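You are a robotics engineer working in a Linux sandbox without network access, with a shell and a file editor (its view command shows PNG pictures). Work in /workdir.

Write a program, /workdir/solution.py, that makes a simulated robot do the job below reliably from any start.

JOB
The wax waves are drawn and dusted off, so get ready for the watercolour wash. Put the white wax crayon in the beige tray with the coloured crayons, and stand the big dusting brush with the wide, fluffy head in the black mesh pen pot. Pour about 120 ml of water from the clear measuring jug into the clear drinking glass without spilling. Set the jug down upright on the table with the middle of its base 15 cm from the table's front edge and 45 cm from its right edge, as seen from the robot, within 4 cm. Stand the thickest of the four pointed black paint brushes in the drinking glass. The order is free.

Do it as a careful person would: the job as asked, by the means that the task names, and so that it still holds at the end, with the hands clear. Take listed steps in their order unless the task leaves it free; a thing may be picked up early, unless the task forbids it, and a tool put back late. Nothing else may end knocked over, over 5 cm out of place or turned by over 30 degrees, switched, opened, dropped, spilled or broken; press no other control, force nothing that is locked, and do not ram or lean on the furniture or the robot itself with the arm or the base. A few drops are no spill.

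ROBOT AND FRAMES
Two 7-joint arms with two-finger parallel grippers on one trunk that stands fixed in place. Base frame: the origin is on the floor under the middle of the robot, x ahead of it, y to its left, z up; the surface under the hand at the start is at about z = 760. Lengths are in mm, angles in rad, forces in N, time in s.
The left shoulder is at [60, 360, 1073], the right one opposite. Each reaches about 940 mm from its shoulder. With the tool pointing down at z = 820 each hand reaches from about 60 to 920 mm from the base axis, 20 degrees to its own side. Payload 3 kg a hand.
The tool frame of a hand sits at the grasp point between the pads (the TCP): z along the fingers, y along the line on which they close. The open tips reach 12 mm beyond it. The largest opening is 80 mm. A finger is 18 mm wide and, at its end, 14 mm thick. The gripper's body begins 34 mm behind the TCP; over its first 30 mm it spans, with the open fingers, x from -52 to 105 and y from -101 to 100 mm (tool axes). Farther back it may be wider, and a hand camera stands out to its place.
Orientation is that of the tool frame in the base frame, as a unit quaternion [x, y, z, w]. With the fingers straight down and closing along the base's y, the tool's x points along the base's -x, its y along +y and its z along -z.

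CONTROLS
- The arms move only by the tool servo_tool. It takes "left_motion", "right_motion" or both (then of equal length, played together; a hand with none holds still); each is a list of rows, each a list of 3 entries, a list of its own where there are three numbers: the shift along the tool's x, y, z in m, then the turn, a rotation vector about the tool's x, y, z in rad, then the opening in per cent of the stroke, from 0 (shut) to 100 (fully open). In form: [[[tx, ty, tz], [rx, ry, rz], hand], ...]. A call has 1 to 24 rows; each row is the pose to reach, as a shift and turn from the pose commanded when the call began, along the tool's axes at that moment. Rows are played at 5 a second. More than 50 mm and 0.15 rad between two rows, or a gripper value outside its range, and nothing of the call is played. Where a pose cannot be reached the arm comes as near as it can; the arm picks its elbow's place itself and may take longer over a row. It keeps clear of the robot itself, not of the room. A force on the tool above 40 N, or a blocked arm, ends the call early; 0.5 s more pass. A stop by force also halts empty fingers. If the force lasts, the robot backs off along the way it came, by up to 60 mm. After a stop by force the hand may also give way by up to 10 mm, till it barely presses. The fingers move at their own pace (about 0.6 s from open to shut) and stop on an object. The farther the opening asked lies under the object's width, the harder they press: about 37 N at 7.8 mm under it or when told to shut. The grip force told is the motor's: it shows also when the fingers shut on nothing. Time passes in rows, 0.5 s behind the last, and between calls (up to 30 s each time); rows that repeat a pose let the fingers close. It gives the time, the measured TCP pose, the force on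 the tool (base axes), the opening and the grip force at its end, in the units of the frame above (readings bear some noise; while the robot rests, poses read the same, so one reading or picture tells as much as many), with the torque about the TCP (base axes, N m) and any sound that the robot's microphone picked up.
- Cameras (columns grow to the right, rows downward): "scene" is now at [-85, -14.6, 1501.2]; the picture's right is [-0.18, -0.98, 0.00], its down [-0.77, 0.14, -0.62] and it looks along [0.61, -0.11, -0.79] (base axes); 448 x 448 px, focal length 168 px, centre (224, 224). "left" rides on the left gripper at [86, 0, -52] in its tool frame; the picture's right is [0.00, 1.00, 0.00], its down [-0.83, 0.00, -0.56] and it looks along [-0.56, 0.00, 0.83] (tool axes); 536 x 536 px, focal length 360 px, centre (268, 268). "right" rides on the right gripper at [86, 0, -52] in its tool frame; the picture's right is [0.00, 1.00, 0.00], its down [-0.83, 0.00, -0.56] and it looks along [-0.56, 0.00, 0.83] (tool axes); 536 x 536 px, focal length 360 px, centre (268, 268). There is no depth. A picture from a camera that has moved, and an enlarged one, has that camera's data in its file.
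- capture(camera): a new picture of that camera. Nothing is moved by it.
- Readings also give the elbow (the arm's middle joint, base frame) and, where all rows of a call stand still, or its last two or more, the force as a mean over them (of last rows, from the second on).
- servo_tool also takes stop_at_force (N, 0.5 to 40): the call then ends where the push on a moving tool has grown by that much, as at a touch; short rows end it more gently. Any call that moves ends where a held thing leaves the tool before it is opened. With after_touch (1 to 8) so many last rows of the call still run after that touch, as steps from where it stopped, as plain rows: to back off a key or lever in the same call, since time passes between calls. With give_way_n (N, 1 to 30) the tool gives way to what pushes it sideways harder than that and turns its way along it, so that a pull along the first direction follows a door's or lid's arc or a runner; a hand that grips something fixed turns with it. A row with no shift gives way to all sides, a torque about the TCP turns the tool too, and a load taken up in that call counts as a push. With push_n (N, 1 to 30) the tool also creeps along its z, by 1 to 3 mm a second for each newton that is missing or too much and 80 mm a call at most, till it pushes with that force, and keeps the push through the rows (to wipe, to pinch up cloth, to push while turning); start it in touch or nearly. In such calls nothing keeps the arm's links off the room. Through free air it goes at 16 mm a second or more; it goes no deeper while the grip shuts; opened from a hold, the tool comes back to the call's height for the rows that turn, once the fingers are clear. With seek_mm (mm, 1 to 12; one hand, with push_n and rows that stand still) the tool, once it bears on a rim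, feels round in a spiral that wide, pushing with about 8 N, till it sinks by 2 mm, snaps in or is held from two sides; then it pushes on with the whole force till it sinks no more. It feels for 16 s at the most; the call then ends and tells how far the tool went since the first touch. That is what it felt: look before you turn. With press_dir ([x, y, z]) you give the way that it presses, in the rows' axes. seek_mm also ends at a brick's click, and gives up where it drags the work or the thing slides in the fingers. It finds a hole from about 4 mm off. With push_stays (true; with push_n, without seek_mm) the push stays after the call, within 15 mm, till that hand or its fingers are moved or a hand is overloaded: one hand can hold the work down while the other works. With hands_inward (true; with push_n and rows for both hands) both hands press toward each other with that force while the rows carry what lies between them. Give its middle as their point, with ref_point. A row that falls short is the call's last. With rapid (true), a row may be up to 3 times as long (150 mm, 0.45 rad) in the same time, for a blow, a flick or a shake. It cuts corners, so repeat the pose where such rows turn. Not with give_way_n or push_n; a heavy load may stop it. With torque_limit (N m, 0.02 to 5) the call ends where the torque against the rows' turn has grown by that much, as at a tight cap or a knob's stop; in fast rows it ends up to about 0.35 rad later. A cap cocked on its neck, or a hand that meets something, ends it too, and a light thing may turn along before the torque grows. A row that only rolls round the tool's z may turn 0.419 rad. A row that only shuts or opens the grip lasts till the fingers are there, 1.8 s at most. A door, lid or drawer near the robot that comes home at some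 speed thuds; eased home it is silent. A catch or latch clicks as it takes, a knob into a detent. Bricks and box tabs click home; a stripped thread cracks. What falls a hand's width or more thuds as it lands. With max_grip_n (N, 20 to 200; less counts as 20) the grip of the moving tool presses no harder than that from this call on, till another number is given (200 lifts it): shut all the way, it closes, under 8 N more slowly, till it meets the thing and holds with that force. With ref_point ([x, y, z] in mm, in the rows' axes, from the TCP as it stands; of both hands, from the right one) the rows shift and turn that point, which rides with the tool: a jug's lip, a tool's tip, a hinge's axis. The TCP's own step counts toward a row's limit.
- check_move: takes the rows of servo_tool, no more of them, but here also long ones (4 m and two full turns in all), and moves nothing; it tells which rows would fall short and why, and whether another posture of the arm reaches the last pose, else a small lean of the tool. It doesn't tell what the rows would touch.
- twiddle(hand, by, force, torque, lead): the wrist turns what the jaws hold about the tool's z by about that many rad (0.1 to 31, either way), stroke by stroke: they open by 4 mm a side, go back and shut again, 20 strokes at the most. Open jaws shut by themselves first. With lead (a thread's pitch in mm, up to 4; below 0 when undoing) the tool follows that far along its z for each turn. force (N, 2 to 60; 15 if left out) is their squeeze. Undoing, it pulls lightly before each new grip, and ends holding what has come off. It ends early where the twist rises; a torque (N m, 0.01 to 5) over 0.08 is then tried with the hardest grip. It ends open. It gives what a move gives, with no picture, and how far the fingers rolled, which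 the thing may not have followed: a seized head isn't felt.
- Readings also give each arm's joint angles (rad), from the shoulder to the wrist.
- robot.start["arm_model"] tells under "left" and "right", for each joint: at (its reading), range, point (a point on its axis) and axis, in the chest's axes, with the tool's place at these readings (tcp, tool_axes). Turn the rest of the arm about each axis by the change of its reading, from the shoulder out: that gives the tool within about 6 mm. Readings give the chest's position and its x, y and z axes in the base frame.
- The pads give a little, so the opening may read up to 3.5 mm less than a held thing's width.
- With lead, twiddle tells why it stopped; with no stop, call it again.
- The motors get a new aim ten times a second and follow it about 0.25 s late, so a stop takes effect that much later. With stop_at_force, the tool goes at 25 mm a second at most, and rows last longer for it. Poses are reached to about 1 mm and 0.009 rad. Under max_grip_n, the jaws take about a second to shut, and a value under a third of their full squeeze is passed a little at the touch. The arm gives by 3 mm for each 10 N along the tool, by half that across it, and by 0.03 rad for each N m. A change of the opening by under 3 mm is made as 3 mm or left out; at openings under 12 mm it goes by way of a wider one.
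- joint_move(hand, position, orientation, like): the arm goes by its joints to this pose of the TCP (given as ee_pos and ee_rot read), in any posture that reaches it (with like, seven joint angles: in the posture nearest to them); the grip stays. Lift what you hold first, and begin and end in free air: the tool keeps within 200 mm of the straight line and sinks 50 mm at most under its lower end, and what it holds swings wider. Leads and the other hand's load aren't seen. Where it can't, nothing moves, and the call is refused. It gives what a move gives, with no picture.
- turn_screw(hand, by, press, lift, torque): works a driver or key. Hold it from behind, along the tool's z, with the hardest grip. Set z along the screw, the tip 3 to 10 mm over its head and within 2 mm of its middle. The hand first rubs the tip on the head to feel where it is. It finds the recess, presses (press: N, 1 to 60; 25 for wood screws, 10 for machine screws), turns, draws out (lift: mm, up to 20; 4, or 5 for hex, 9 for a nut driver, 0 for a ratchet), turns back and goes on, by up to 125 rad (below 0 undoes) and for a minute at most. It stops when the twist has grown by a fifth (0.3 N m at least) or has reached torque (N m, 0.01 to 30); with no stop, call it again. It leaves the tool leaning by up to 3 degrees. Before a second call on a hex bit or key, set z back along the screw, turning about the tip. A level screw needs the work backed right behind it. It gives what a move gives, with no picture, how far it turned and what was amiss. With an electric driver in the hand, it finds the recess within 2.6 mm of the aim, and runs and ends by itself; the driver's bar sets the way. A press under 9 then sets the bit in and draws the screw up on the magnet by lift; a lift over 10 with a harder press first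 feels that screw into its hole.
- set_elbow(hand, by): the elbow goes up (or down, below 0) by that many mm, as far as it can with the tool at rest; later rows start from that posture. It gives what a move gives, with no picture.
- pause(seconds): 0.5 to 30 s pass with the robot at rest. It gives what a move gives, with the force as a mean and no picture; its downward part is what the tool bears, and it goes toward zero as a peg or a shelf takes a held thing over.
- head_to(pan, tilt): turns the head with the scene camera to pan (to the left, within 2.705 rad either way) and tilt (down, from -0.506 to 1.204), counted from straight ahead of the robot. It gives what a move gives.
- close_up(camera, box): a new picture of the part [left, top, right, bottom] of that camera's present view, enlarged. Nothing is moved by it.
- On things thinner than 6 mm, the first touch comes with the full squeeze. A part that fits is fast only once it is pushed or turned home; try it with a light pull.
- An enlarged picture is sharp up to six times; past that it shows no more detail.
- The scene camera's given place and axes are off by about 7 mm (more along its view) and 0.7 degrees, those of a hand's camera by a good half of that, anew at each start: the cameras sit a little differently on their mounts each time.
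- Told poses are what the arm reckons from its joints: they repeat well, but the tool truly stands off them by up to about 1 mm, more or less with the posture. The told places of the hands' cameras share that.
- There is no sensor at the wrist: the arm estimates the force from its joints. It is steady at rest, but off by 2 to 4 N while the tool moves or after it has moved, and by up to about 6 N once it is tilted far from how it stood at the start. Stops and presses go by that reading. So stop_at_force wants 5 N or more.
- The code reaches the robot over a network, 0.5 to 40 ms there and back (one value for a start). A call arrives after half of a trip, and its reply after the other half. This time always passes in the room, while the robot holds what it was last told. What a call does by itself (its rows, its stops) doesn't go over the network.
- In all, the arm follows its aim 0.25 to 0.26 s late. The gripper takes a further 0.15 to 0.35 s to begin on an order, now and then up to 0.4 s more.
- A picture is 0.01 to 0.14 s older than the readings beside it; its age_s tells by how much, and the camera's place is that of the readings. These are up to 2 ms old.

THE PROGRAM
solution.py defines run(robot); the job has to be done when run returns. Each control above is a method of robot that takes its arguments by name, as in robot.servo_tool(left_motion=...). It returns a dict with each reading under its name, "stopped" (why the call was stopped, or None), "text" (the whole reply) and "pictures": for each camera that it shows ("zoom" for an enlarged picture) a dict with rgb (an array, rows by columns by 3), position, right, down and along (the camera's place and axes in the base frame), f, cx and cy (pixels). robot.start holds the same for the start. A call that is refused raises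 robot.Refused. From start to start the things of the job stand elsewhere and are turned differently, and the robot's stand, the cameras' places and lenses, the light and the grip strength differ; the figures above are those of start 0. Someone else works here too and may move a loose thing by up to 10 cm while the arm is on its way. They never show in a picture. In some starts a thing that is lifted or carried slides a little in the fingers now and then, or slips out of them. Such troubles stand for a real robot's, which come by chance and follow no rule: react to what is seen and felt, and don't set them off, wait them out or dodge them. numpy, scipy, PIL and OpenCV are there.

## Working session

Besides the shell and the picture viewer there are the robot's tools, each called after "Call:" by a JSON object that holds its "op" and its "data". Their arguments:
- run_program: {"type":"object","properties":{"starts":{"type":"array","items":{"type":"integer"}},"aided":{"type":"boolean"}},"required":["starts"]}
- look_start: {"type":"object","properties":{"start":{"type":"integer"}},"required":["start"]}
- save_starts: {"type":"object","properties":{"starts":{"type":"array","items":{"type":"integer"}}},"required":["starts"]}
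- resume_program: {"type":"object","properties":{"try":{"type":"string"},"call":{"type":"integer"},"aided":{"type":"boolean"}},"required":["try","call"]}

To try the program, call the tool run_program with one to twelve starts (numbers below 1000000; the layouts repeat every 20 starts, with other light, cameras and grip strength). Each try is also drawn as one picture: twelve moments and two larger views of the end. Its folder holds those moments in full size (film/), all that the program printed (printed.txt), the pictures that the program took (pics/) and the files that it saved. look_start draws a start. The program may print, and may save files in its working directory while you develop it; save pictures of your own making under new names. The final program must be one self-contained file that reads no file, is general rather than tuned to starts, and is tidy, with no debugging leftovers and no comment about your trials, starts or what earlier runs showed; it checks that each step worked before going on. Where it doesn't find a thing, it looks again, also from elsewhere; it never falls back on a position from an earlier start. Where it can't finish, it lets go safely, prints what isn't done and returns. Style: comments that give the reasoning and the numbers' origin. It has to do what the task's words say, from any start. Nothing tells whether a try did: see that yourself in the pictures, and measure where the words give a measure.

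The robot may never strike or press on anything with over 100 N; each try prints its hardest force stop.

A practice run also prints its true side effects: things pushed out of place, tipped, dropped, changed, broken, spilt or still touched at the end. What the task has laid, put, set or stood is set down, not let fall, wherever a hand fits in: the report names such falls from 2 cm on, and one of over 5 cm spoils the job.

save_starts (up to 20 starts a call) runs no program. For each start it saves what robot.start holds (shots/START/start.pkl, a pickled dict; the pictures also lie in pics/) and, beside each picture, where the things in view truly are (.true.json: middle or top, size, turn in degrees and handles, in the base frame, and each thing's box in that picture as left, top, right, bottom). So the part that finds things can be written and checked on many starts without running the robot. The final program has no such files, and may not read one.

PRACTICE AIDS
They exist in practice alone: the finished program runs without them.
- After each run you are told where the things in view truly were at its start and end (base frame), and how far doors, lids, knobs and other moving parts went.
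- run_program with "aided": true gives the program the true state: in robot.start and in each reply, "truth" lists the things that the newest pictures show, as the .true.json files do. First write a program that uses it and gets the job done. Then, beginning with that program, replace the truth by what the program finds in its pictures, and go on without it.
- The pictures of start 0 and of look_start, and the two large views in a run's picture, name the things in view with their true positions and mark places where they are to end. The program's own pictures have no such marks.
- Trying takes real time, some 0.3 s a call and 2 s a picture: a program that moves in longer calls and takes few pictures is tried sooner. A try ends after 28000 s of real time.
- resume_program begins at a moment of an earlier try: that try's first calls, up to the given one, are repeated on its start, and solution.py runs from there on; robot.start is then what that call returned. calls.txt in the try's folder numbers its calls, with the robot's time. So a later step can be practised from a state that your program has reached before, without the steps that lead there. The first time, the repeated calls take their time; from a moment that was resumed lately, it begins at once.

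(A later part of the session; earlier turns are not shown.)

```bash
cd /workdir; cat src/a_geometry.py src/b_vision.py src/c_things.py
```

```text
"""Get a craft table ready for a watercolour wash with a two-armed robot.

The white crayon goes into its tray, the dusting brush into the pen pot, 120 ml of
water from the jug into the glass, the jug to its place, the thick brush into the glass.

Every thing is found by fitting a small model of its outline and colours to the
pictures. It is looked at again just before the hand gets there, and once more
afterwards. While one hand holds something, the camera of the other watches it.

Units are mm, rad and N. A pose is a 4 x 4 matrix, in the base frame unless said
otherwise. The sizes of the things were measured in enlarged pictures.
"""
import itertools
from dataclasses import dataclass, field, replace

import cv2
import numpy as np
from scipy.optimize import least_squares
from scipy.spatial import cKDTree
from scipy.spatial.transform import Rotation

TABLE = 760.0  # height of the table top
DEG = np.pi / 180
X, Y, Z = np.eye(3)


# ------------------------------------------------------------------ geometry

def unit(v):
    return v / np.maximum(np.linalg.norm(v, axis=-1, keepdims=True), 1e-9)


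def heading(angle):
    """The level unit vector(s) at this azimuth."""
    return np.stack([np.cos(angle), np.sin(angle), np.zeros_like(angle, float)], -1)


def azimuth(v):
    return float(np.arctan2(v[1], v[0]))


def nearest_turn(angle, to=0.0):
    """The same direction as angle, within half a turn of another one."""
    return to + (angle - to + np.pi) % (2 * np.pi) - np.pi


def frame(at=(0, 0, 0), axes=None):
    pose = np.eye(4)
    pose[:3, 3] = at
    if axes is not None:
        pose[:3, :3] = axes
    return pose


def turn(rotation_vector):
    return frame(axes=cv2.Rodrigues(np.asarray(rotation_vector, float))[0])


def rotation_of(pose):
    return Rotation.from_matrix(pose[:3, :3]).as_rotvec()


def inverse(pose):
    return frame(-pose[:3, :3].T @ pose[:3, 3], pose[:3, :3].T)


def place(pose):
    return pose[..., :3, 3]


def raised(pose, height):
    return frame(Z * height) @ pose


def carried(pose, points):
    """Points of a thing's own frame, for one pose or a stack of poses."""
    return points @ np.swapaxes(pose[..., :3, :3], -1, -2) + pose[..., None, :3, 3]


def apart(a, b):
    """Distance and angle between two poses."""
    return np.linalg.norm(place(a) - place(b)), np.linalg.norm(rotation_of(inverse(a) @ b))


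def ramp(value, low, high):
    return np.clip((value - low) / (high - low), 0, 1)


def balls_along(a, b, radius, spacing=None):
    """A rod from a to b as rows of x, y, z and radius."""
    a, b = np.asarray(a, float), np.asarray(b, float)
    count = int(np.ceil(np.linalg.norm(b - a) / (spacing or radius))) + 1
    return np.column_stack([np.linspace(a, b, count), np.full(count, float(radius))])


def balls_at(pose, balls):
    centres = carried(pose, balls[:, :3])
    return np.concatenate([centres, np.broadcast_to(balls[:, 3:], (*centres.shape[:-1], 1))], -1)


def gap(balls, obstacles):
    """The least free distance between a set of balls, or each of a stack of sets, and the obstacles."""
    distance, index = cKDTree(obstacles[:, :3]).query(balls[..., :3], k=3)
    return ((distance - obstacles[index, 3]).min(-1) - balls[..., 3]).min(-1)


def lowest(balls):
    """The height of their underside over the table."""
    return (balls[..., 2] - balls[..., 3]).min(-1) - TABLE


# ------------------------------------------------------------------ the hand's shape

SIDE = {"left": 1, "right": -1}
CAMERA = frame([86, 0, -52]) @ turn(-34.16 * DEG * Y) @ turn(90 * DEG * Z)  # in the tool frame
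DOWN = turn(np.pi * X)  # the fingers straight down, the tool's x along x
WRIST = 207  # from the TCP back to the level of the wrist's joints


def finger_balls(opening):
    """The fingers are 18 x 14 mm at the tip and twice as thick at the root."""
    return np.array([[x, side * (opening / 2 + out), z, r]
                     for side in (-1, 1) for x in (-3, 3)
                     for z, out, r in ((5, 7, 8), (-5, 8, 9), (-15, 14, 11), (-27, 19, 12))])


# The gripper's flat body, the wrist, and the camera on its stalk.
PALM_BALLS = np.vstack([*(balls_along([0, -81, z], [0, 81, z], 23) for z in (-54, -72, -90)),
                        balls_along([0, 0, -140], [0, 0, -WRIST - 30], 52, 30),
                        balls_along([30, 0, -100], [80, 0, -80], 20), [[97, 0, -66, 27]]])


def hand_balls(opening):
    return np.vstack([finger_balls(opening), PALM_BALLS])


def swing_and_yaw(pose):
    """Split a tool pose's turn into a yaw with the fingers straight down, and a swing from there."""
    axis = np.cross(-Z, pose[:3, 2])
    swing = unit(axis) * np.arctan2(np.linalg.norm(axis), -pose[2, 2])
    return swing, azimuth((turn(-swing) @ pose)[:3, 0])


def looking_at(target, distance, bearing, elevation):
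    """The tool pose that puts the hand's camera at this bearing and elevation from a point."""
    outward = heading(bearing) * np.cos(elevation) + Z * np.sin(elevation)
    right = heading(bearing - np.pi / 2)
    return frame(target + outward * distance,
                 np.column_stack([right, np.cross(right, outward), -outward])) @ inverse(CAMERA)


# ------------------------------------------------------------------ pictures

# The grey levels over which each colourless feature sets in. The table top stays under
# about 110, steel is mostly over 120 and paper over 160.
GREYS = {"white": (70, 125), "black": (160, 90), "bare": (135, 110), "grey": (-1, 0)}


def blurred(image, sigma):
    return cv2.GaussianBlur(image, (0, 0), sigma)


class View:
    """A picture, the camera that took it, and the maps that models are scored on."""

    def __init__(self, picture, mount, robot_balls):
        self.rgb = np.asarray(picture["rgb"], np.float32)
        self.told = frame(picture["position"],
                          np.column_stack([picture[k] for k in ("right", "down", "along")]))
        self.mount = mount  # how the camera sits off its told place; shared by its views
        self.f = picture["f"]
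        self.centre = np.array([picture["cx"], picture["cy"]]) - 0.5
        self.maps = {}
        self.clear_to = np.full(self.rgb.shape[:2], 3000, np.float32)  # the depth at which the robot is in the way
        for pixel, depth, radius in sorted(zip(*self.project(robot_balls[:, :3]), robot_balls[:, 3]),
                                           key=lambda ball: -ball[1]):
            if depth > 1.5 * radius:
                cv2.circle(self.clear_to, tuple(map(int, pixel)), int(1.15 * self.f * radius / depth), depth, -1)

    def camera(self):
        return self.told @ frame(self.mount[:3]) @ turn(self.mount[3:])

    def project(self, points):
        camera = self.camera()
        local = (points - place(camera)) @ camera[:3, :3]
        return self.centre + self.f * local[..., :2] / np.maximum(local[..., 2:], 1e-3), local[..., 2]

    def sees(self, pixels, depths):
        return ((depths > 0) & (sample(self.clear_to, pixels) > depths)).astype(np.float32)

    def on_table(self, pixels):
        camera = self.camera()
        rays = np.column_stack([(pixels - self.centre) / self.f, np.ones(len(pixels))]) @ camera[:3, :3].T
        return place(camera) + rays * (TABLE - camera[2, 3]) / rays[:, 2:]

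    def scale(self, point):
        """Pixels to the mm at this point."""
        return self.f / np.linalg.norm(point - place(self.told))

    def map(self, kind, sigma=0.0):
        """A feature map, smoothed by about sigma pixels."""
        level = max(0, int(round(2 * np.log2(max(sigma, 0.5) / 0.5))))
        if (kind, level) not in self.maps:
            self.maps[kind, level] = (blurred(self.map(kind), 0.5 * 2 ** (level / 2)) if level
                                      else self.feature(kind).astype(np.float32))
        return self.maps[kind, level]

    def feature(self, kind):
        if kind == "edge":
            return edge_field(self.map("tone"))
        if kind.startswith("not "):
            return 1 - self.map(kind[4:])
        if kind == "busy":
            return np.minimum(1, np.linalg.norm(self.map("edge"), axis=-1))
        if kind == "tone":  # the root evens out grain and contrast between dark and light parts
            return 16 * np.sqrt(self.rgb.mean(-1))
        r, g, b = cv2.split(blurred(self.rgb, 0.6))
        grey = (r + g + b) / 3
        if kind in GREYS:
            return ramp(grey, *GREYS[kind]) * ramp(np.ptp([r, g, b], axis=0) / (grey + 15), 0.38, 0.26)
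        excess = {"warm": r - b, "green": g - np.maximum(r, b), "blue": b - np.maximum(r, g)}[kind]
        return ramp(excess / (grey + 15), 0.2, 0.5)  # a camera's colour cast stays under 0.2


def edge_field(tone):
    """Edge direction as (cos 2a, sin 2a), with a length that saturates at 1.

    Saturation lets the faint outline of glass count as much as black on white, and
    the doubled angle makes both flanks of a thin line add up.
    """
    smooth = blurred(tone, 0.7)
    gx, gy = (cv2.Scharr(smooth, cv2.CV_32F, dx, 1 - dx) / 32 for dx in (1, 0))
    energy = gx * gx + gy * gy
    floor = 1.0 + 12 * np.percentile(energy[::3, ::3], 35)  # well above the grain
    return np.dstack([gx * gx - gy * gy, 2 * gx * gy]) / (0.5 * energy + 0.5 * blurred(energy, 2) + floor)[..., None]


def sample(image, pixels):
    """The image at a 2-D array of pixel positions; 0 outside."""
    return cv2.remap(image, np.clip(pixels, -9, 9999).astype(np.float32), None, cv2.INTER_LINEAR)


def table_grid(low, high, step, height=0.0):
    xs, ys = (np.arange(a, b, step) for a, b in zip(low, high))
    return np.dstack([*np.meshgrid(xs, ys, indexing="ij"), np.full((len(xs), len(ys)), TABLE + height)])


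# ------------------------------------------------------------------ models and their fit

@dataclass
class Part:
    """Points of a thing that show one feature: an edge, or a colour."""
    kind: str
    points: np.ndarray
    tangents: np.ndarray = None  # of an edge
    spin: int = None             # of a round body: its axis, about which the points turn to the camera
    weight: float = 1.0
    cover: float = 1.0           # the share of the points that show it in a perfect match


def ring(radius, height, weight=1.0, count=48):
    angles = np.arange(count) * 2 * np.pi / count
    radii = radius(angles) if callable(radius) else np.full(count, radius)
    points = heading(angles) * radii[:, None] + Z * height
    return Part("edge", points, unit(np.roll(points, 1, 0) - np.roll(points, -1, 0)), weight=weight)


def lines(ends, spacing=5.0, weight=1.0):
    runs = [balls_along(a, b, spacing)[:, :3] for a, b in ends]
    return Part("edge", np.vstack(runs), np.vstack([np.tile(unit(r[-1] - r[0]), (len(r), 1)) for r in runs]),
                weight=weight)


def flanks(profile, start, end, axis=X, weight=0.5):
    """The two outlines of a round body; the profile lists places on the axis with their radii."""
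    along = np.linspace(start, end, 12)
    radii = np.interp(along, *np.transpose(profile))
    return [Part("edge", np.outer(along, axis) + np.outer(radii, side * Y), np.tile(axis, (12, 1)),
                 int(axis.argmax()), weight) for side in (1, -1)]


def patch(kind, xs, ys=(0,), height=0.0, weight=1.0, cover=1.0):
    return Part(kind, np.array([[x, y, height] for x in xs for y in ys], float), weight=weight, cover=cover)


def response(view, kind, points, tangents, sigma):
    """How well the view shows the feature at each point, and whether it sees the point."""
    pixels, depths = view.project(points)
    seen = view.sees(pixels, depths)
    value = sample(view.map(kind, sigma), pixels)
    if kind == "edge":
        u, v = np.moveaxis(unit(view.project(points + tangents)[0] - pixels), -1, 0)
        value = value[..., 0] * (v * v - u * u) - value[..., 1] * 2 * u * v
    return value * seen, seen


def mean_of_seen(kind, total, count):
    """What is out of sight scores between a match and a miss."""
    doubt = 0.3 * np.maximum(1 - count, 0)
    return (total + doubt * (0.2 if kind == "edge" else 0.4)) / (count + doubt)


def joint_score(parts, means):
    """A geometric mean, so that one strong part cannot stand in for a missing one."""
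    logs = [part.weight * np.log(np.clip(mean / part.cover, 0, 1) + (0.08 if part.kind == "edge" else 0.03))
            for part, mean in zip(parts, means)]
    return np.exp(sum(logs) / sum(part.weight for part in parts))


def facing(poses, axis, view):
    """The poses, spun about their x (0) or z (2) till y lies across the view; and how far it is side-on."""
    spun, along = poses.copy(), poses[:, :3, axis]
    aside = np.cross(unit(place(view.told) - place(poses)), along)
    spun[:, :3, 1] = unit(aside)
    spun[:, :3, 2 - axis] = np.cross(along, unit(aside))
    return spun, ramp(np.linalg.norm(aside, axis=-1), 0.2, 0.3)


def part_score(part, views, poses, blur):
    total = count = 0
    for view in views:
        spun, side_on = (poses, 1.0) if part.spin is None else facing(poses, part.spin, view)
        points = carried(spun, part.points)
        tangents = None if part.tangents is None else part.tangents @ np.swapaxes(spun[:, :3, :3], 1, 2)
        value, seen = response(view, part.kind, points, tangents, blur * view.scale(points[0, 0]))
        total, count = total + value.mean(1) * side_on, count + seen.mean(1) * side_on
    return mean_of_seen(part.kind, total, count)


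def score(parts, views, poses, blur=0.6):
    return joint_score(parts, [part_score(part, views, poses, blur) for part in parts])


def share_seen(parts, views, pose):
    """The share of a model that the best of the views has in sight."""
    points = carried(pose, np.vstack([part.points for part in parts]))[None]
    return max(float(view.sees(*view.project(points)).mean()) for view in views)


def fit(parts, views, pose, shifts, turns, pivot=None, blurs=(2.0, 1.2, 0.6)):
    """The best pose near a guess, and its score, by the cross-entropy method.

    shifts and turns tell how far the guess may be off along and about the pivot's axes.
    """
    pivot = frame(place(pose)) if pivot is None else pivot
    spread = np.array([*shifts, *turns], float)
    free = np.flatnonzero(spread)
    count = 12 * len(free) ** 2

    def poses_for(steps):
        full = np.zeros((len(steps), 6))
        full[:, free] = steps * spread[free]
        moves = np.tile(np.eye(4), (len(steps), 1, 1))
        moves[:, :3, :3], moves[:, :3, 3] = Rotation.from_rotvec(full[:, 3:]).as_matrix(), full[:, :3]
        return pivot @ moves @ inverse(pivot) @ pose

    rng = np.random.default_rng(0)
    mean, covariance = np.zeros(len(free)), np.eye(len(free))
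    for blur in np.repeat(blurs, max(3, len(free) - 1)):
        steps = rng.multivariate_normal(mean, covariance, count)
        merit = np.log(score(parts, views, poses_for(steps), blur)) - 0.01 * (steps ** 2).sum(1)
        best = steps[np.argsort(-merit)[:count // 6]]
        covariance = 0.2 * covariance + 0.8 * (best - mean).T @ (best - mean) / len(best)
        mean = best.mean(0)
    found = poses_for(mean[None])
    return found[0], float(score(parts, views, found)[0])


def sweep(thing, views, low, high, others, count):
    """Likely poses of a thing that rests on the table, from trying every place and turn."""
    step, pad = 3.0, 42  # the pad, in cells, is half the length of the longest thing
    low, high = np.asarray(low, float), np.asarray(high, float)
    layers = {}

    def layer(kind, height, tangent=None):
        """The mean of the views on a level plane."""
        key = kind, 4 * round(height / 4), tangent
        if key not in layers:
            grid = table_grid(low - pad * step, high + pad * step, step, key[1])
            middle = grid[len(grid) // 2].mean(0)
            pairs = [response(view, kind, grid, None if tangent is None else heading(tangent),
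                              (1 if tangent is None else 2) * view.scale(middle)) for view in views]
            layers[key] = mean_of_seen(kind, *np.sum(pairs, 0, np.float32))
        return layers[key]

    def shifted(image, point):
        i, j = np.round(point[:2] / step).astype(int) + pad
        return image[i:i + image.shape[0] - 2 * pad, j:j + image.shape[1] - 2 * pad]

    def part_map(part, pose):
        points = carried(pose, part.points) - Z * TABLE
        if part.kind != "edge":
            return sum(shifted(layer(part.kind, p[2]), p) for p in points) / len(points)
        tangents = part.tangents @ pose[:3, :3].T
        angles = 2 * np.arctan2(tangents[:, 1], tangents[:, 0]).astype(np.float32)
        return sum(np.cos(a) * shifted(layer("edge", p[2], 0.0), p) + np.sin(a) * shifted(layer("edge", p[2], 45 * DEG), p)
                   for p, a in zip(points, angles)) / len(points)

    parts = [part for part in thing.parts if part.spin != 2]  # upright flanks lie in no level plane
    yaws = np.arange(thing.yaw_steps) * 2 * np.pi / thing.yaw_steps
    scores = np.array([joint_score(parts, [part_map(part, thing.resting(0, 0, yaw)) for part in parts])
                       for yaw in yaws])
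    best, which = scores.max(0), scores.argmax(0)
    poses = []
    while len(poses) < count and best.max() > 0:
        i, j = np.unravel_index(best.argmax(), best.shape)
        cv2.circle(best, (int(j), int(i)), 4, 0, -1)
        pose = thing.resting(low[0] + i * step, low[1] + j * step, yaws[which[i, j]])
        if not any(thing.coincides(pose, other) for other in others):
            poses.append(pose)
    return poses


def settle(thing, views, pose):
    """Refine the place and turn of a thing that rests on the table."""
    return fit(thing.parts, views, pose, (3, 3, 0), (0, 0, 0 if thing.yaw_steps == 1 else np.pi / thing.yaw_steps))


def search(thing, views, low, high, others):
    """The best match for a thing in a part of the table that no other thing explains, and its score."""
    matches = [settle(thing, views, pose) for pose in sweep(thing, views, low, high, others, 8)]
    return max(matches, key=lambda match: match[1], default=(None, 0.0))


# ------------------------------------------------------------------ the things

@dataclass(eq=False)
class Thing:
    """A vessel has its origin under its base; a stick at its middle, with x toward its head."""
    name: str
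    parts: list
    balls: np.ndarray        # its bulk, to keep clear of
    yaw_steps: int           # turns to try in a search; 1 for a round thing
    least_score: float       # a match under this is something else
    rest: np.ndarray = field(default_factory=frame)  # how it lies on the table
    profile: tuple = ()      # places along its axis, with the radius there (inside, of a cup)
    pose: np.ndarray = None  # where it was last seen

    def resting(self, x, y, yaw):
        return frame([x, y, TABLE]) @ turn(yaw * Z) @ self.rest

    def height(self):
        """Of its top over the table, as it stands now."""
        return (balls_at(self.pose, self.balls) @ [0, 0, 1, 1]).max() - TABLE

    def shift(self, pose_a, pose_b):
        """How far any part of it moves from one pose to the other."""
        return np.linalg.norm(carried(pose_a, self.balls[:, :3]) - carried(pose_b, self.balls[:, :3]), axis=1).max()

    def radius(self, along):
        return np.interp(along, *np.transpose(self.profile))

    def coincides(self, pose, other):
        """Whether most of this thing, at that pose, would lie in the other's place."""
        taken = cv2.convexHull(balls_at(other.pose, other.balls)[:, :2].astype(np.float32))
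        points = balls_at(pose, self.balls)[::1 + len(self.balls) // 24, :2]
        return np.mean([cv2.pointPolygonTest(taken, tuple(map(float, p)), True) > -8 for p in points]) > 0.5


def wall_balls(base_radius, rim_radius, height):
    return np.array([[*(heading(a) * (np.interp(z, [0, height], [base_radius, rim_radius]) - 4) + Z * z), 5]
                     for z in np.linspace(5, height - 4, int(height / 12)) for a in np.arange(0, 360, 12) * DEG])


def stick(name, profile, parts, yaw_steps, least_score, rest):
    along = np.arange(profile[0][0], profile[-1][0], 5.0)
    balls = np.column_stack([np.outer(along, X), np.interp(along, *np.transpose(profile))])
    return Thing(name, [replace(part, spin=0) for part in parts], balls, yaw_steps, least_score, rest, profile)


def across(profile, places, weight=1.0):
    """Short edges across the top of a stick, where its colour changes."""
    radii = np.interp(places, *np.transpose(profile))
    return lines([([s, -0.6 * r, 0.8 * r], [s, 0.6 * r, 0.8 * r]) for s, r in zip(places, radii)], 2.0, weight)


def make_glass():
    parts = [ring(38.7, 91.5, 1.5), ring(33, 12), *flanks([(0, 35.5), (92, 39.5)], 15, 85, Z, 0.3)]
    return Thing("glass", parts, wall_balls(36, 40, 92), 1, 0.45, profile=((12, 33), (92, 37)))


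def make_pot():
    parts = [ring(40.5, 97, 1.5), ring(37.5, 97), *flanks([(0, 39.5), (98, 39.5)], 15, 85, Z, 0.3),
             Part("black", ring(39, 97).points, weight=0.5), patch("black", (-20, 0, 20), (-20, 0, 20), 4, 0.5)]
    return Thing("pen pot", parts, wall_balls(40, 41, 98), 1, 0.6, profile=((4, 38), (98, 37.5)))


JUG_LIP = np.array([-72.0, 0, 145])  # the jug's x points to its handle


def make_jug():
    def rim(angles):
        return np.interp(np.abs(angles - np.pi), np.array([0, 6, 20, 32]) * DEG, [71, 69.5, 61.5, 59])

    handle = lines([([63, y, 136], [92, y, 136]) for y in (-11, 11)] + [([100, -8, 122], [100, 8, 122])])
    parts = [ring(rim, 144.5, 3, 72), handle, *flanks([(0, 51), (145, 59.5)], 15, 125, Z, 0.4)]
    balls = np.vstack([wall_balls(51, 60, 145), balls_along([65, 0, 132], [92, 0, 130], 13),
                       balls_along([93, 0, 125], [93, 0, 38], 13), [[-65, 0, 139, 8]]])
    return Thing("jug", parts, balls, 60, 0.45)


def make_tray():
    corners = [[74 * a, 51.5 * b, 18] for a, b in ((1, 1), (1, -1), (-1, -1), (-1, 1))]
    body = (-14, -7, 0, 7, 14)  # the coloured crayons lie side by side in the half toward -x
    parts = [*(lines([ends], 8.0, 0.7) for ends in zip(corners, corners[1:] + corners[:1])),
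             patch("green", (-18,), body, 8, 0.2), patch("blue", (-29.5,), body, 8, 0.2),
             patch("warm", (-41, -52.5, -64), body, 8), patch("not black", (10, 35, 60), (-30, 0, 30), 2, 0.5)]
    balls = np.array([[x, y, 9, 10] for x in np.linspace(-67, 67, 12) for y in np.linspace(-44, 44, 8)])
    return Thing("tray", parts, balls, 72, 0.68)


def make_crayon():
    """White on white paper: it is known by the two black bands on its wrapper."""
    profile = ((-44, 4.2), (33, 4.2), (44, 1.5))
    parts = [*(patch("black", band, (-2.5, 0, 2.5), 3, cover=0.4) for band in ((-35, -32, -27), (14, 17, 22))),
             *(patch("white", stretch, (-2, 2), 3) for stretch in ((-42, -39), (-19, -12), (2, 9), (30, 36))),
             *(patch("not busy", range(-40, 41, 10), (side,), -3, 2) for side in (-16, 16)),
             patch("grey", range(-40, 41, 5), (0,), 3, 2),
             *flanks(profile, -42, 34), across(profile, [-36, -29, 12.5, 19.5])]
    return stick("white crayon", profile, parts, 48, 0.85, frame(Z * 7))


def make_duster():
    profile = ((-100, 3.2), (-50, 7.3), (-20, 9.6), (0, 10), (24, 8.4), (60, 7), (90, 17), (102, 6))
    parts = [patch("warm", (67, 74), (-4, 4), 4), patch("warm", (82, 90), (-10, 0, 10)),
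             patch("white", (36, 42, 48, 54), (-2, 2), 5), patch("black", range(-90, 20, 10), weight=1.5),
             *flanks(profile, -95, 20), *flanks(profile, 26, 85), across(profile, [24, 60], 0.3)]
    return stick("dusting brush", profile, parts, 90, 0.76, frame(Z * 10) @ turn(-3 * DEG * Y))


def make_paint_brush():
    """Only the thickest of the pointed brushes fills this outline: 12 mm wide, with a 34 mm head."""
    profile = ((-116, 2), (-50, 4.8), (-10, 5.9), (35, 5.5), (78, 4.3), (92, 5.9), (114, 0.5))
    parts = [patch("warm", (83, 93, 104)), patch("warm", (89, 96), (-3.5, 3.5)),
             patch("white", (47, 55, 63, 71), (0,), 4), patch("black", range(-90, 30, 10), weight=1.5),
             patch("not warm", (80, 90, 100), (-11, 11)),
             *flanks(profile, -105, 28), *flanks(profile, 36, 98), across(profile, [35, 78], 0.3)]
    return stick("thick paint brush", profile, parts, 120, 0.78, frame(Z * 6))
```

```bash
cd /workdir; cat src/d_table.py src/e_water.py src/f_arm.py
```

```text
# ------------------------------------------------------------------ the table and the cameras' mounts

def find_corner(views):
    """The table's front right corner as a pose: x along the right edge, y along the front one."""
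    def side(direction, inward, length):
        run = np.outer(np.arange(30, length, 15.0), direction)
        return [lines([(run[0], run[-1])], 10.0),
                Part("bare", np.vstack([run + inward * d for d in (10, 40, 100)])),
                Part("not bare", np.vstack([run - inward * d for d in (10, 20)]))]

    def best_of(parts, places):
        poses = np.array([frame([x, y, TABLE]) for x, y in places])
        return poses[score(parts, views, poses, 4.0).argmax()]

    front, right = side(Y, X, 800), side(X, Y, 400)
    x = place(best_of(front, [(x, -500) for x in range(120, 520, 3)]))[0]
    guess = best_of(right, [(x, y) for y in range(-1100, -400, 3)])
    return fit(front + right, views, guess, (4, 4, 0), (0, 0, 0.5 * DEG), blurs=(4, 2, 1.5))


def table_matches(views, corner):
    """Pairs of pixels at which two views show the same blotch of the table top."""
    step, half, reach = 2.0, 14, 12  # mm a cell; half a patch and the search range, in cells
    grid = table_grid(place(corner)[:2] - 10, [place(corner)[0] + 480, 500], step)
    inside = (grid[..., :2] > place(corner)[:2] + 15).all(-1)
    flats = []
    for view in views:
        pixels, depths = view.project(grid)
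        tone = sample(view.map("tone", view.scale(grid.mean((0, 1)))), pixels)
        smooth = np.abs(blurred(tone, 0.8) - blurred(tone, 2.5)) < 5  # sharp detail is a thing, off the plane
        usable = inside & smooth & (view.sees(pixels, depths) * sample(view.map("bare", 2), pixels) > 0.6)
        usable = cv2.erode(usable.astype(np.float32), np.ones((5, 5)))
        local_mean = blurred(tone * usable, 6) / (blurred(usable, 6) + 1e-3)
        flats.append((blurred((tone - local_mean) * usable, 1), cv2.blur(usable, (2 * half, 2 * half)) > 0.95))
    matches = []
    for (a, (image_a, ok_a)), (b, (image_b, ok_b)) in itertools.combinations(zip(views, flats), 2):
        pairs, wide = [], half + reach
        for i, j in itertools.product(*(range(wide, n - wide, half) for n in inside.shape)):
            if not (ok_a[i, j] and ok_b[i, j]):
                continue
            alike = cv2.matchTemplate(image_b[i - wide:i + wide + 1, j - wide:j + wide + 1],
                                      image_a[i - half:i + half + 1, j - half:j + half + 1], cv2.TM_CCOEFF_NORMED)
            u, v = np.unravel_index(alike.argmax(), alike.shape)
            if alike[u, v] > 0.7 and 0 < u < 2 * reach and 0 < v < 2 * reach:
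                peak = [k + (c[0] - c[2]) / (2 * (c[0] - 2 * c[1] + c[2]) - 1e-9) - reach
                        for k, c in ((u, alike[u - 1:u + 2, v]), (v, alike[u, v - 1:v + 2]))]
                pairs.append((grid[i, j], grid[i, j] + step * np.array([*peak, 0])))
        if pairs:
            here, there = map(np.array, zip(*pairs))
            matches.append((a, a.project(here)[0], b, b.project(there)[0]))
    return matches


def calibrate(mounts, views, corner):
    """Correct the hand cameras' mounts till all views agree on the table's pattern."""
    spread = np.tile([4, 4, 5] + [0.4 * DEG] * 3, len(mounts))  # as the robot's description gives it

    def misfit(values, matches):
        for mount, value in zip(mounts, np.split(values * spread, len(mounts))):
            mount[:] = value
        gaps = np.vstack([a.on_table(here) - b.on_table(there) for a, here, b, there in matches])[:, :2]
        gaps /= (1 + (gaps ** 2).sum(1, keepdims=True)) ** 0.35  # false matches count for little
        return np.concatenate([gaps.ravel(), values])

    values = np.zeros(len(spread))
    for _ in range(2):  # the second round finds the matches that lay out of reach in the first
        matches = table_matches(views, corner)
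        if matches:
            values = least_squares(misfit, values, args=(matches,), diff_step=1e-3, max_nfev=25).x
            misfit(values, matches)


# ------------------------------------------------------------------ the water in the glass

def volume_at(glass, level):
    """Millilitres in the glass, a cone's frustum, when the water stands this high over the table."""
    floor = glass.profile[0][0]
    a, b = glass.radius(floor), glass.radius(level)
    return np.pi * (level - floor) * (a * a + a * b + b * b) / 3000


def water_level(glass, before, now):
    """The level at which the glass's far wall stops looking different from an earlier picture.

    Both views are from the same place, a little above the rim. None if nothing differs.
    """
    levels = np.arange(2, 85, 0.5)
    away = azimuth(place(glass.pose) - place(now.told))
    axis = place(glass.pose) + levels[:, None, None] * Z
    wall = axis + heading(away + np.arange(-56, 57, 2) * DEG) * glass.radius(levels)[:, None, None]
    beside = axis + np.outer([-60, -55, -50, 50, 55, 60], heading(away + np.pi / 2))
    (old, new), (old_beside, new_beside) = (
        [sample(view.map("tone", 0.5 * view.scale(axis[0])), view.project(points)[0]) for view in (before, now)]
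        for points in (wall, beside))
    exposure = np.median(new_beside / np.maximum(old_beside, 1))
    limit = 2.5 + 3 * np.median(np.abs(new_beside / exposure - old_beside))  # above the grain
    changed = ramp(np.abs(new / exposure - old), 0.7 * limit, 1.5 * limit)
    band = np.cumsum(changed.mean(1) - 0.5)
    band -= np.minimum.accumulate(band)  # peaks at the top of the longest band of changed rows
    return levels[band.argmax()] if band.max() > 1.5 else None


# ------------------------------------------------------------------ the arms

class Trouble(Exception):
    """A step did not go as planned."""


class Kinematics:
    """An arm's model, to rank many poses at once; check_move then has the last word."""

    def __init__(self, model, chest, side):
        self.side = side
        self.at, self.limits = np.array(model["at"]), np.array(model["range"])
        self.limits[3, 0], self.limits[5, 0] = 0.5, 0.1  # short of a stretched elbow or wrist
        self.points = carried(chest, np.array(model["point"]))
        self.axes = unit(np.array(model["axis"])) @ chest[:3, :3].T
        self.tool = chest @ frame(model["tcp"], np.transpose(model["tool_axes"]))
        self.pedestal = balls_along(self.points[0] - 330 * Z, self.points[0], 90, 50)

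    def forward(self, joints):
        """Tool poses, and the point and axis of every joint, for rows of joint angles."""
        pose, points, axes = np.tile(np.eye(4), (len(joints), 1, 1)), [], []
        for point, axis, angles in zip(self.points, self.axes, (joints - self.at).T):
            points.append(pose[:, :3, :3] @ point + place(pose))
            axes.append(pose[:, :3, :3] @ axis)
            link = np.tile(np.eye(4), (len(joints), 1, 1))
            link[:, :3, :3] = Rotation.from_rotvec(np.outer(angles, axis)).as_matrix()
            link[:, :3, 3] = point - link[:, :3, :3] @ point
            pose = pose @ link
        return pose @ self.tool, np.stack(points, 1), np.stack(axes, 1)

    def bearing(self, pose):
        """Of the wrist from the shoulder."""
        return azimuth(place(pose) - WRIST * pose[:3, 2] - self.points[0])

    def solve(self, poses):
        """Joint angles with the elbow straight up, and how far they stay from their limits."""
        joints = np.array([[-self.side * self.bearing(pose), 0.2, 0, 1.8, 0, 1.2,
                            self.side * (swing_and_yaw(pose)[1] - self.bearing(pose) - np.pi)] for pose in poses])
        lever = 200.0  # mm that weigh as much as a radian
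        for _ in range(18):
            tools, points, axes = self.forward(joints)
            twist = Rotation.from_matrix(poses[:, :3, :3] @ np.swapaxes(tools[:, :3, :3], 1, 2)).as_rotvec()
            error = np.hstack([(place(poses) - place(tools)) / lever, twist])
            slopes = np.concatenate([np.cross(axes, place(tools)[:, None] - points) / lever, axes], -1)
            slopes[:, 2] = 0  # the third joint would swing the elbow aside
            step = np.linalg.solve(slopes @ np.swapaxes(slopes, 1, 2) + 0.003 * np.eye(7),
                                   slopes @ error[..., None])[..., 0]
            joints += step / np.maximum(1, np.abs(step).max(1, keepdims=True) / 0.35)
        joints[:, 6] = nearest_turn(joints[:, 6], self.limits[6].mean())
        leeway = [1, 1, 1, 3, 1, 1, 1]  # a nearly folded elbow still works well
        margin = np.minimum(joints - self.limits[:, 0], (self.limits[:, 1] - joints) * leeway).min(1)
        return joints, np.where(np.abs(error).max(1) < 0.01, margin, -1.0)

    def forearm_balls(self, joints):
        points = self.forward(joints)[1]
        centres = np.linspace(points[:, 3], points[:, 5], 8, axis=1)
        return np.concatenate([centres, np.full((len(joints), 8, 1), 75.0)], -1)

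    def upper_balls(self, joints):
        points = self.forward(joints[None])[1][0]
        return np.vstack([self.pedestal, balls_along(points[0], points[3], 80, 50)])


def eased(count):
    """Shares of a way, one a row, with a gentle start and end; no step is over 1 / count."""
    steps = np.concatenate([[0.4], np.ones(int(np.ceil(count))), [0.4]]) if count > 1 else np.ones(1)
    return np.cumsum(steps) / steps.sum()


def straight(start, goal, step, spin=0.1):
    """Rows from one pose to another, at most step mm and spin rad apart."""
    distance, angle = apart(start, goal)
    twist = rotation_of(inverse(start) @ goal)
    return [frame((place(goal) - place(start)) * share) @ start @ turn(twist * share)
            for share in eased(max(distance / step, angle / spin))]


class Hand:
    """One arm with its gripper and camera."""

    def __init__(self, robot, name, readings):
        self.robot, self.name, self.readings = robot, name, readings
        chest = frame(readings["chest position"], np.transpose(readings["chest axes"]))
        self.arm = Kinematics(robot.start["arm_model"][name], chest, SIDE[name])
        self.other = None
        self.mount = np.zeros(6)
        self.asked_opening = self.opening()
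        self.load = None  # the thing that it holds
        self.held = None  # that thing's pose in the tool frame
        self.width = None  # the opening at which the fingers met it

    def pose(self):
        return frame(self.readings[self.name + "_ee_pos"],
                     Rotation.from_quat(self.readings[self.name + "_ee_rot"]).as_matrix())

    def joints(self):
        return np.array(self.readings[self.name + "_joint angles"])

    def opening(self):
        return self.readings[self.name + "_opening"]

    def shape(self):
        """The hand and its load, in the tool frame."""
        balls = hand_balls(self.opening())
        return balls if self.load is None else np.vstack([balls, balls_at(self.held, self.load.balls)])

    def body(self):
        """The whole arm as it stands."""
        return np.vstack([balls_at(self.pose(), hand_balls(self.opening())),
                          self.arm.forearm_balls(self.joints()[None])[0], self.arm.upper_balls(self.joints())])

    def look(self, point=None, reach=None):
        """A picture; given a point, one enlarged to so many mm around it."""
        if point is None:
            picture = self.robot.capture(camera=self.name)["pictures"][self.name]
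        else:
            lens = self.robot.start["pictures"][self.name]
            local = carried(inverse(self.pose() @ CAMERA), point[None])[0]
            half = int(min(lens["cx"], lens["f"] * reach / local[2]))
            u, v = map(int, np.clip(lens["cx"] + lens["f"] * local[:2] / local[2], half, 2 * lens["cx"] - half))
            picture = self.robot.close_up(camera=self.name,
                                          box=[u - half, v - half, u + half, v + half])["pictures"]["zoom"]
        return View(picture, self.mount,
                    np.vstack([balls_at(self.pose(), finger_balls(self.opening())), self.other.body()]))

    def rows(self, poses):
        steps = [inverse(self.pose()) @ pose for pose in poses]
        percent = float(np.clip(self.asked_opening / 0.8, 0, 100))
        return {self.name + "_motion": [[(place(step) / 1000).tolist(), rotation_of(step).tolist(), percent]
                                        for step in steps]}

    def can_follow(self, poses, then=()):
        """Ask the robot whether the arm can go this way, and on through a few more poses."""
        picks = np.unique(np.linspace(0, len(poses) - 1, 24 - len(then)).round().astype(int))
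        reply = self.robot.check_move(**self.rows([poses[k] for k in picks] + list(then)))
        return not any("would fall short" in key for key in reply)

    def follow(self, poses, **options):
        """Play the rows. Returns whether they ran to their end, which only a touch that was asked for prevents."""
        for first in range(0, len(poses), 24):
            rows = poses[first:first + 24]
            self.readings.update(self.robot.servo_tool(**self.rows(rows), **options))
            if self.load is not None and self.opening() < 0.4 * self.width:
                thing, self.load = self.load, None
                fell_from = self.pose() @ self.held
                thing.pose = thing.resting(*place(fell_from)[:2], azimuth(fell_from[:3, 0]))
                raise Trouble(f"the {thing.name} slipped out of the fingers")
            if self.readings["stopped"]:
                if "stop_at_force" in options:
                    return False
                raise Trouble(f"the {self.name} arm was stopped: {self.readings['stopped']}")
            distance, angle = apart(self.pose(), rows[-1])
            if distance > 8 or angle > 0.06:  # far more than a load bends the arm
                raise Trouble(f"the {self.name} arm fell short")
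        return True

    def move(self, goal, step=30.0):
        self.follow(straight(self.pose(), goal, step))

    def feel_toward(self, goal, step=5.0):
        """Go slowly till the goal or a touch, and return how far off the goal still is.

        The force reading wanders, so a stop is taken for a touch only when it comes again at the same place.
        """
        left = np.inf
        while not self.follow(straight(self.pose(), goal, step), stop_at_force=6.0):
            before, left = left, apart(self.pose(), goal)[0]
            if before - left < 2.0 or left < 1.0:
                return left
        return 0.0

    def set_opening(self, opening):
        if abs(opening - self.asked_opening) > 1:
            self.asked_opening = opening
            self.follow([self.pose()] * 5)  # the fingers need up to a second
```

```bash
cd /workdir; cat src/g_bench.py dev/debug.py dev/mk.sh
```

```text
# ------------------------------------------------------------------ moving and looking about

TRAVEL_HEIGHT = 115.0  # hands and loads cross the table above the glass and the pot, wherever they are
HOVER = 80.0           # the height of the last look before a hand goes down
BEARINGS = np.arange(0, 360, 15) * DEG

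# Places of the hand cameras that cover the table's reachable part, each turned another
# way so that the errors of their mounts show: hand, camera position, bearing, elevation.
SURVEY = [("left", (470, 330, 1220), 180, 90), ("right", (470, -130, 1220), 180, 90),
          ("right", (450, -350, 1220), 140, 90), ("right", (435, -355, 1150), 100, 56),
          ("left", (490, 80, 1220), 215, 90), ("left", (470, 315, 1150), 90, 56),
          ("left", (560, 130, 1130), 180, 62)]


class Bench:
    """The robot, what it knows of the table, and the ways to move over it and look at it."""

    def __init__(self, robot):
        self.robot = robot
        readings = dict(robot.start)
        self.left, self.right = Hand(robot, "left", readings), Hand(robot, "right", readings)
        self.left.other, self.right.other = self.right, self.left
        # In the order of the search: what is hardest to mistake claims its place first.
        self.things = [make_tray(), make_pot(), make_jug(), make_glass(),
                       make_duster(), make_paint_brush(), make_crayon()]
        self.tray, self.pot, self.jug, self.glass, self.duster, self.brush, self.crayon = self.things
        self.corner = None
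        self.overview = []

    def known(self, but=()):
        """The things that have been seen and are not in a hand."""
        return [thing for thing in self.things
                if thing.pose is not None and thing not in (*but, self.left.load, self.right.load)]

    def obstacles(self, but=()):
        head_post = balls_along([-110, 0, TABLE], [-110, 0, 1500], 90)
        return np.vstack([head_post] + [balls_at(thing.pose, thing.balls) for thing in self.known(but)])

    # ---- moving

    def reach_cost(self, hand, paths):
        """For paths of a few tool poses each: a cost that grows near the arm's limits, infinite past them."""
        paths = np.asarray(paths)
        joints, margin = hand.arm.solve(paths.reshape(-1, 4, 4))
        palm = balls_at(paths.reshape(-1, 4, 4), PALM_BALLS)
        room = np.minimum(gap(np.concatenate([hand.arm.forearm_balls(joints), palm], 1), hand.other.body()),
                          gap(palm, hand.arm.pedestal))
        margin, room = (values.reshape(len(paths), -1).min(1) for values in (margin, room))
        wraps = np.abs(np.diff(joints[:, 6].reshape(len(paths), -1), axis=1)).max(1, initial=0) > 2.5
        cost = 4 * ramp(margin, 0.5, 0) ** 2 + 2 * ramp(room, 90, 25)
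        return np.where((margin < 0.04) | (room < 25) | wraps, np.inf, cost)

    def room_cost(self, paths, balls, but=(), wanted=25.0):
        """The same for the room between the things on the table and balls that ride on the paths."""
        room = gap(balls_at(np.asarray(paths), balls), self.obstacles(but)).min(1)
        return np.where(room < 3, np.inf, 5 * ramp(room, wanted, 0) ** 2)

    def route(self, hand, goal, height):
        """Rows up to a height, across and down; and the poses of the way across."""
        start, shape, arm = hand.pose(), hand.shape(), hand.arm
        (swing_a, yaw_a), (swing_b, yaw_b) = swing_and_yaw(start), swing_and_yaw(goal)
        last_joint_turn = arm.solve(goal[None])[0][0, 6] - hand.joints()[6]  # it cannot go all round
        yaw_b = nearest_turn(yaw_b, yaw_a + arm.bearing(goal) - arm.bearing(start) + arm.side * last_joint_turn)
        pivot = np.zeros(3) if hand.load is None else place(hand.held)  # a load turns on the spot
        a, b = (place(raised(pose, max(0, height - lowest(balls_at(pose, shape)))) @ frame(pivot))
                for pose in (start, goal))
        step, spin = (36.0, 0.12) if hand.load is None else (20.0, 0.08)
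        count = max(np.linalg.norm(b - a) / step, (np.linalg.norm(swing_b - swing_a) + abs(yaw_b - yaw_a)) / spin)
        over = [frame(a + (b - a) * share) @ turn(swing_a + (swing_b - swing_a) * share)
                @ turn((yaw_a + (yaw_b - yaw_a) * share) * Z) @ DOWN @ frame(-pivot)
                for share in (0, *eased(count))]
        over = [raised(pose, max(0, height - lowest(balls_at(pose, shape)))) for pose in over]
        return straight(start, over[0], step) + over[1:] + straight(over[-1], goal, step), np.array(over)

    def try_go(self, hand, goal, then=()):
        """Travel to a pose if there is a clear way, and the arm can go on from there. Tells whether it did."""
        distance, angle = apart(hand.pose(), goal)
        hop = distance < 40 and angle < 15 * DEG
        for height in [0.0] * bool(hop) + [TRAVEL_HEIGHT + more for more in (0, 55, 110, 190)]:
            rows, over = self.route(hand, goal, height)
            whole_way = balls_at(np.array(rows), hand.shape())
            to_things, to_arm = gap(whole_way, self.obstacles()), gap(whole_way, hand.other.body())
            if (gap(balls_at(over, hand.shape()), self.obstacles()).min() > (20 if height else 5)
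                    and to_things.min() > min(3, to_things[0] - 2) and to_arm.min() > min(20, to_arm[0] - 2)
                    and hand.can_follow(rows, then)):
                hand.follow(rows)
                return True
        return False

    def go_to_best(self, hand, costs, paths):
        """Go to the start of the cheapest path that the arm can follow; its index, or None."""
        for index in np.argsort(costs)[:8]:
            if np.isfinite(costs[index]) and self.try_go(hand, paths[index][0], paths[index][1:]):
                return index
        return None

    def park(self, hand):
        """High up on its own side, with the elbow straight up as the planning takes it to be."""
        home = frame([430, 440 * SIDE[hand.name], 1130]) @ turn(np.pi * Z) @ DOWN
        if apart(hand.pose(), home)[0] > 20 and not self.try_go(hand, home):
            hand.move(raised(hand.pose(), max(0, 270 - lowest(balls_at(hand.pose(), hand.shape())))))
        posture = hand.arm.solve(home[None])[0][0]
        if np.abs(hand.joints() - posture).max() > 0.4:
            hand.readings.update(self.robot.joint_move(
                hand=hand.name, position=place(home).tolist(),
                orientation=Rotation.from_matrix(home[:3, :3]).as_quat().tolist(), like=posture.tolist()))

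    def aim(self, hand, target, distances, elevations, dislike=lambda bearing: 0.0, in_sight=(), keep_from=()):
        """Point a hand's camera at a target, from the first distance and elevation if it can.

        It keeps a free line of sight to the target and the points in_sight, and stays away
        from where the other hand will be at the poses keep_from. Tells whether it got there.
        """
        options = list(itertools.product(distances, BEARINGS, np.array(elevations) * DEG))
        poses = np.array([looking_at(target, *option) for option in options])
        other = hand.other
        later = np.array([other.pose(), *keep_from])
        limbs = np.vstack([other.body(), *other.arm.forearm_balls(other.arm.solve(later)[0]), *balls_at(later, PALM_BALLS)])
        balls = balls_at(poses, hand.shape())
        own = np.concatenate([balls, hand.arm.forearm_balls(hand.arm.solve(poses)[0])], 1)
        room = gap(own, np.vstack([limbs, *balls_at(later, other.shape()), self.obstacles()]))
        screens = np.vstack([limbs, self.obstacles([thing for thing in self.known() if thing.height() < 60
                                                    or np.linalg.norm((place(thing.pose) - target)[:2]) < 60])])
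        hidden = 0
        for point in (target, *in_sight):
            sight = np.linspace(place(poses @ CAMERA), point, 24, axis=1)
            hidden = hidden + ramp(gap(np.pad(sight, ((0, 0), (0, 0), (0, 1))), screens), 30, -25)
        costs = (self.reach_cost(hand, poses[:, None]) + 4 * hidden + 3 * ramp(room, 90, 35)
                 + np.where((room < 35) | (lowest(balls) < TRAVEL_HEIGHT), np.inf, 0)
                 + [dislike(bearing) + abs(distance - distances[0]) / 120 + abs(elevation / DEG - elevations[0]) / 15
                    + 0.15 * apart(hand.pose(), pose)[1] for (distance, bearing, elevation), pose in zip(options, poses)])
        hand.set_opening(80)  # open fingers hide least
        return self.go_to_best(hand, costs, poses[:, None]) is not None

    # ---- looking

    def survey(self):
        """Look over the whole table. Each later survey looks from a little elsewhere."""
        offset = np.random.default_rng().uniform(-30, 30, 3) if self.overview else 0
        hands, views = {"left": self.left, "right": self.right}, []
        for name, position, bearing, elevation in SURVEY:
            hands[name].set_opening(80)
            if self.try_go(hands[name], looking_at(np.array(position) + offset, 0, bearing * DEG, elevation * DEG)):
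                views.append(hands[name].look())
        if len(views) < 3:
            raise Trouble("the cameras could not be brought over the table")
        self.overview = views
        if self.corner is None:
            calibrate([self.left.mount, self.right.mount], views, find_corner(views)[0])
            corner, match = find_corner(views)
            self.corner = corner if match > 0.5 else None

    def search_table(self, thing):
        """Take the best match in the last survey as the thing's place; tells whether it is a good one."""
        low = (200, -650) if self.corner is None else place(self.corner)[:2]
        thing.pose, match = search(thing, self.overview, low, (960, 620), self.neighbours(thing))
        return match >= thing.least_score

    def neighbours(self, thing):
        """The things in whose place this one cannot be."""
        homes = {self.crayon: self.tray, self.duster: self.pot, self.brush: self.glass}
        return [other for other in self.known([thing]) if homes.get(other) is not thing and homes.get(thing) is not other]

    def spot(self, thing, views):
        """Find a thing again where it was, or as far away as someone may have moved it."""
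        same, same_match = settle(thing, views, thing.resting(*place(thing.pose)[:2], azimuth(thing.pose[:3, 0])))
        around = place(thing.pose)[:2]
        best, best_match = search(thing, views, around - 130, around + 130, self.neighbours(thing))
        if best_match >= thing.least_score and best_match > 1.03 * same_match:
            thing.pose = best
        elif same_match >= thing.least_score:
            thing.pose = same
        else:
            return False
        return True

    def look_for(self, thing, hand):
        """Look down at a thing's last place, and if that shows nothing, look from the side as well."""
        target, views = place(thing.pose) * [1, 1, 0] + Z * (TABLE + 40), []
        for elevations in ((85, 70, 55, 42), (55, 42)):
            earlier = [azimuth(place(view.told) - target) for view in views]
            if self.aim(hand, target, (320, 380, 460), elevations, lambda bearing: sum(np.cos(bearing - np.array(earlier)))):
                views.append(hand.look(target, 200))
                if self.spot(thing, views[-1:]) or (len(views) > 1 and self.spot(thing, views)):
                    return True
        return False

    def find(self, thing):
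        """Find a thing with empty hands: near its last place, or else anywhere on the table."""
        for _ in range(2):
            hand = self.left if place(thing.pose)[1] > -20 else self.right
            self.park(hand.other)
            if self.look_for(thing, hand):
                return
            self.park(hand)
            self.survey()
            if self.search_table(thing):
                return
        raise Trouble(f"the {thing.name} is nowhere to be seen")

    def bare_share(self, points):
        """How much of these places on the table the last survey shows to be bare."""
        on_table = points * [1, 1, 0] + Z * TABLE
        return float(part_score(Part("bare", on_table), self.overview, np.eye(4)[None], 2.0)[0])


# ---- DEV ONLY
import pickle as _pk, time as _tm, os as _os, traceback as _tb
_N=[0]; _T0=_tm.time(); _B=[]
def _log(*a):
    with open('log.txt','a') as f: print(f'[{_tm.time()-_T0:.0f}|{_B[0].left.readings["t"] if _B else 0:.0f}]',*a,file=f)
def _ps(p): return 'None' if p is None else f'({p[0,3]:.1f},{p[1,3]:.1f},{p[2,3]:.1f} y{azimuth(p[:3,0])/DEG:.0f} t{np.arccos(np.clip(abs(p[2,2]),0,1))/DEG:.0f})'
def _wrap(owner,name,after):
    g=globals(); f=g[name] if owner is None else getattr(owner,name)
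    def w(*a,**k):
        r=f(*a,**k); after(r,*a,**k); return r
    g.__setitem__(name,w) if owner is None else setattr(owner,name,w)
def _look(v,hand,*a):
    v.n=_N[0]; _N[0]+=1
    _pk.dump(dict(rgb=v.rgb.astype('u1'),told=v.told,mount=v.mount.copy(),f=v.f,centre=v.centre,clear_to=v.clear_to.astype('f2'),cam=hand.name,n=v.n,other=hand.other.pose(),held=hand.other.held,poses={t.name:t.pose for t in _B[0].things}),open(f'v{v.n:03d}.pkl','wb'))
_wrap(Hand,'look',_look)
_wrap(Bench,'__init__',lambda r,s,robot:_B.append(s))
_F=[]
_wrap(None,'fit',lambda r,parts,views,*a,**k:_F.append(r))
_wrap(Bench,'search_table',lambda r,s,t:_log('table',t.name,r,_ps(t.pose),np.sort([f[1] for f in _F[-8:]])[::-1][:3].round(2)))
_wrap(Bench,'survey',lambda r,s:_log('survey',len(s.overview),_ps(s.corner)))
_wrap(Bench,'spot',lambda r,s,t,vs:_log('spot',t.name,[v.n for v in vs],r,_ps(t.pose),f'same {_F[-9][1]:.2f} other',round(max([f[1] for f in _F[-8:] if apart(f[0],_F[-9][0])[0]>12]+[0]),2)))
_wrap(Job,'measure_hold',lambda r,s,h,v,**k:_log('hold',s.thing.name,v.n,r,f'{_F[-1][1]:.2f}',(rotation_of(h.held@inverse(h.held0))/DEG).round(1),place(h.held@inverse(h.held0)).round(1),_ps(h.pose()@h.held)))
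def _take(r,s,h,tool,held,w): h.held0=held; _log('took',s.thing.name,h.name,_ps(tool),'at',place(inverse(held)).round(0),'width',h.width,h.readings[h.name+'_finger_force'])
_wrap(Job,'take',_take)
_wrap(Bench,'go_to_best',lambda r,s,h,c,p:_log('best',h.name,r,None if r is None else (round(float(c[r]),1),int((c<c[r]).sum())),int(np.isfinite(c).sum()),_ps(h.pose()),h.joints().round(1)))
_wrap(Hand,'feel_toward',lambda r,h,g,*a:r and _log('felt',h.name,round(r,1),_ps(h.pose()),h.readings[h.name+'_ft_force']))
_wrap(Hand,'can_follow',lambda r,h,p,*a:r or _log('cannot',h.name,_ps(p[-1])))
_wrap(None,'water_level',lambda r,g,b,v:_log('level',v.n,r,r and round(volume_at(g,r-2))))
_wrap(JugJob,'calm_level',lambda r,s,h,x:_log('calm',x,r))
_wrap(BrushJob,'seen_standing',lambda r,s,vs:_log('standing',vs[0].n,r,round(max(f[1] for f in _F[-4:]),2),_ps(s.thing.pose)))
_wrap(Trouble,'__init__',lambda r,s,m:_log('TROUBLE',m))
_run=run
def run(robot):
    try: _run(robot)
    finally: _log('end'); print('real',round(_tm.time()-_T0))
#!/bin/bash
cd /workdir; cat src/[a-z]_*.py > solution.py
if [ "$1" != final ]; then cat dev/debug.py >> solution.py; for f in "$@"; do cat dev/$f >> solution.py; done; fi
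python -m py_compile solution.py && wc -l solution.py
```

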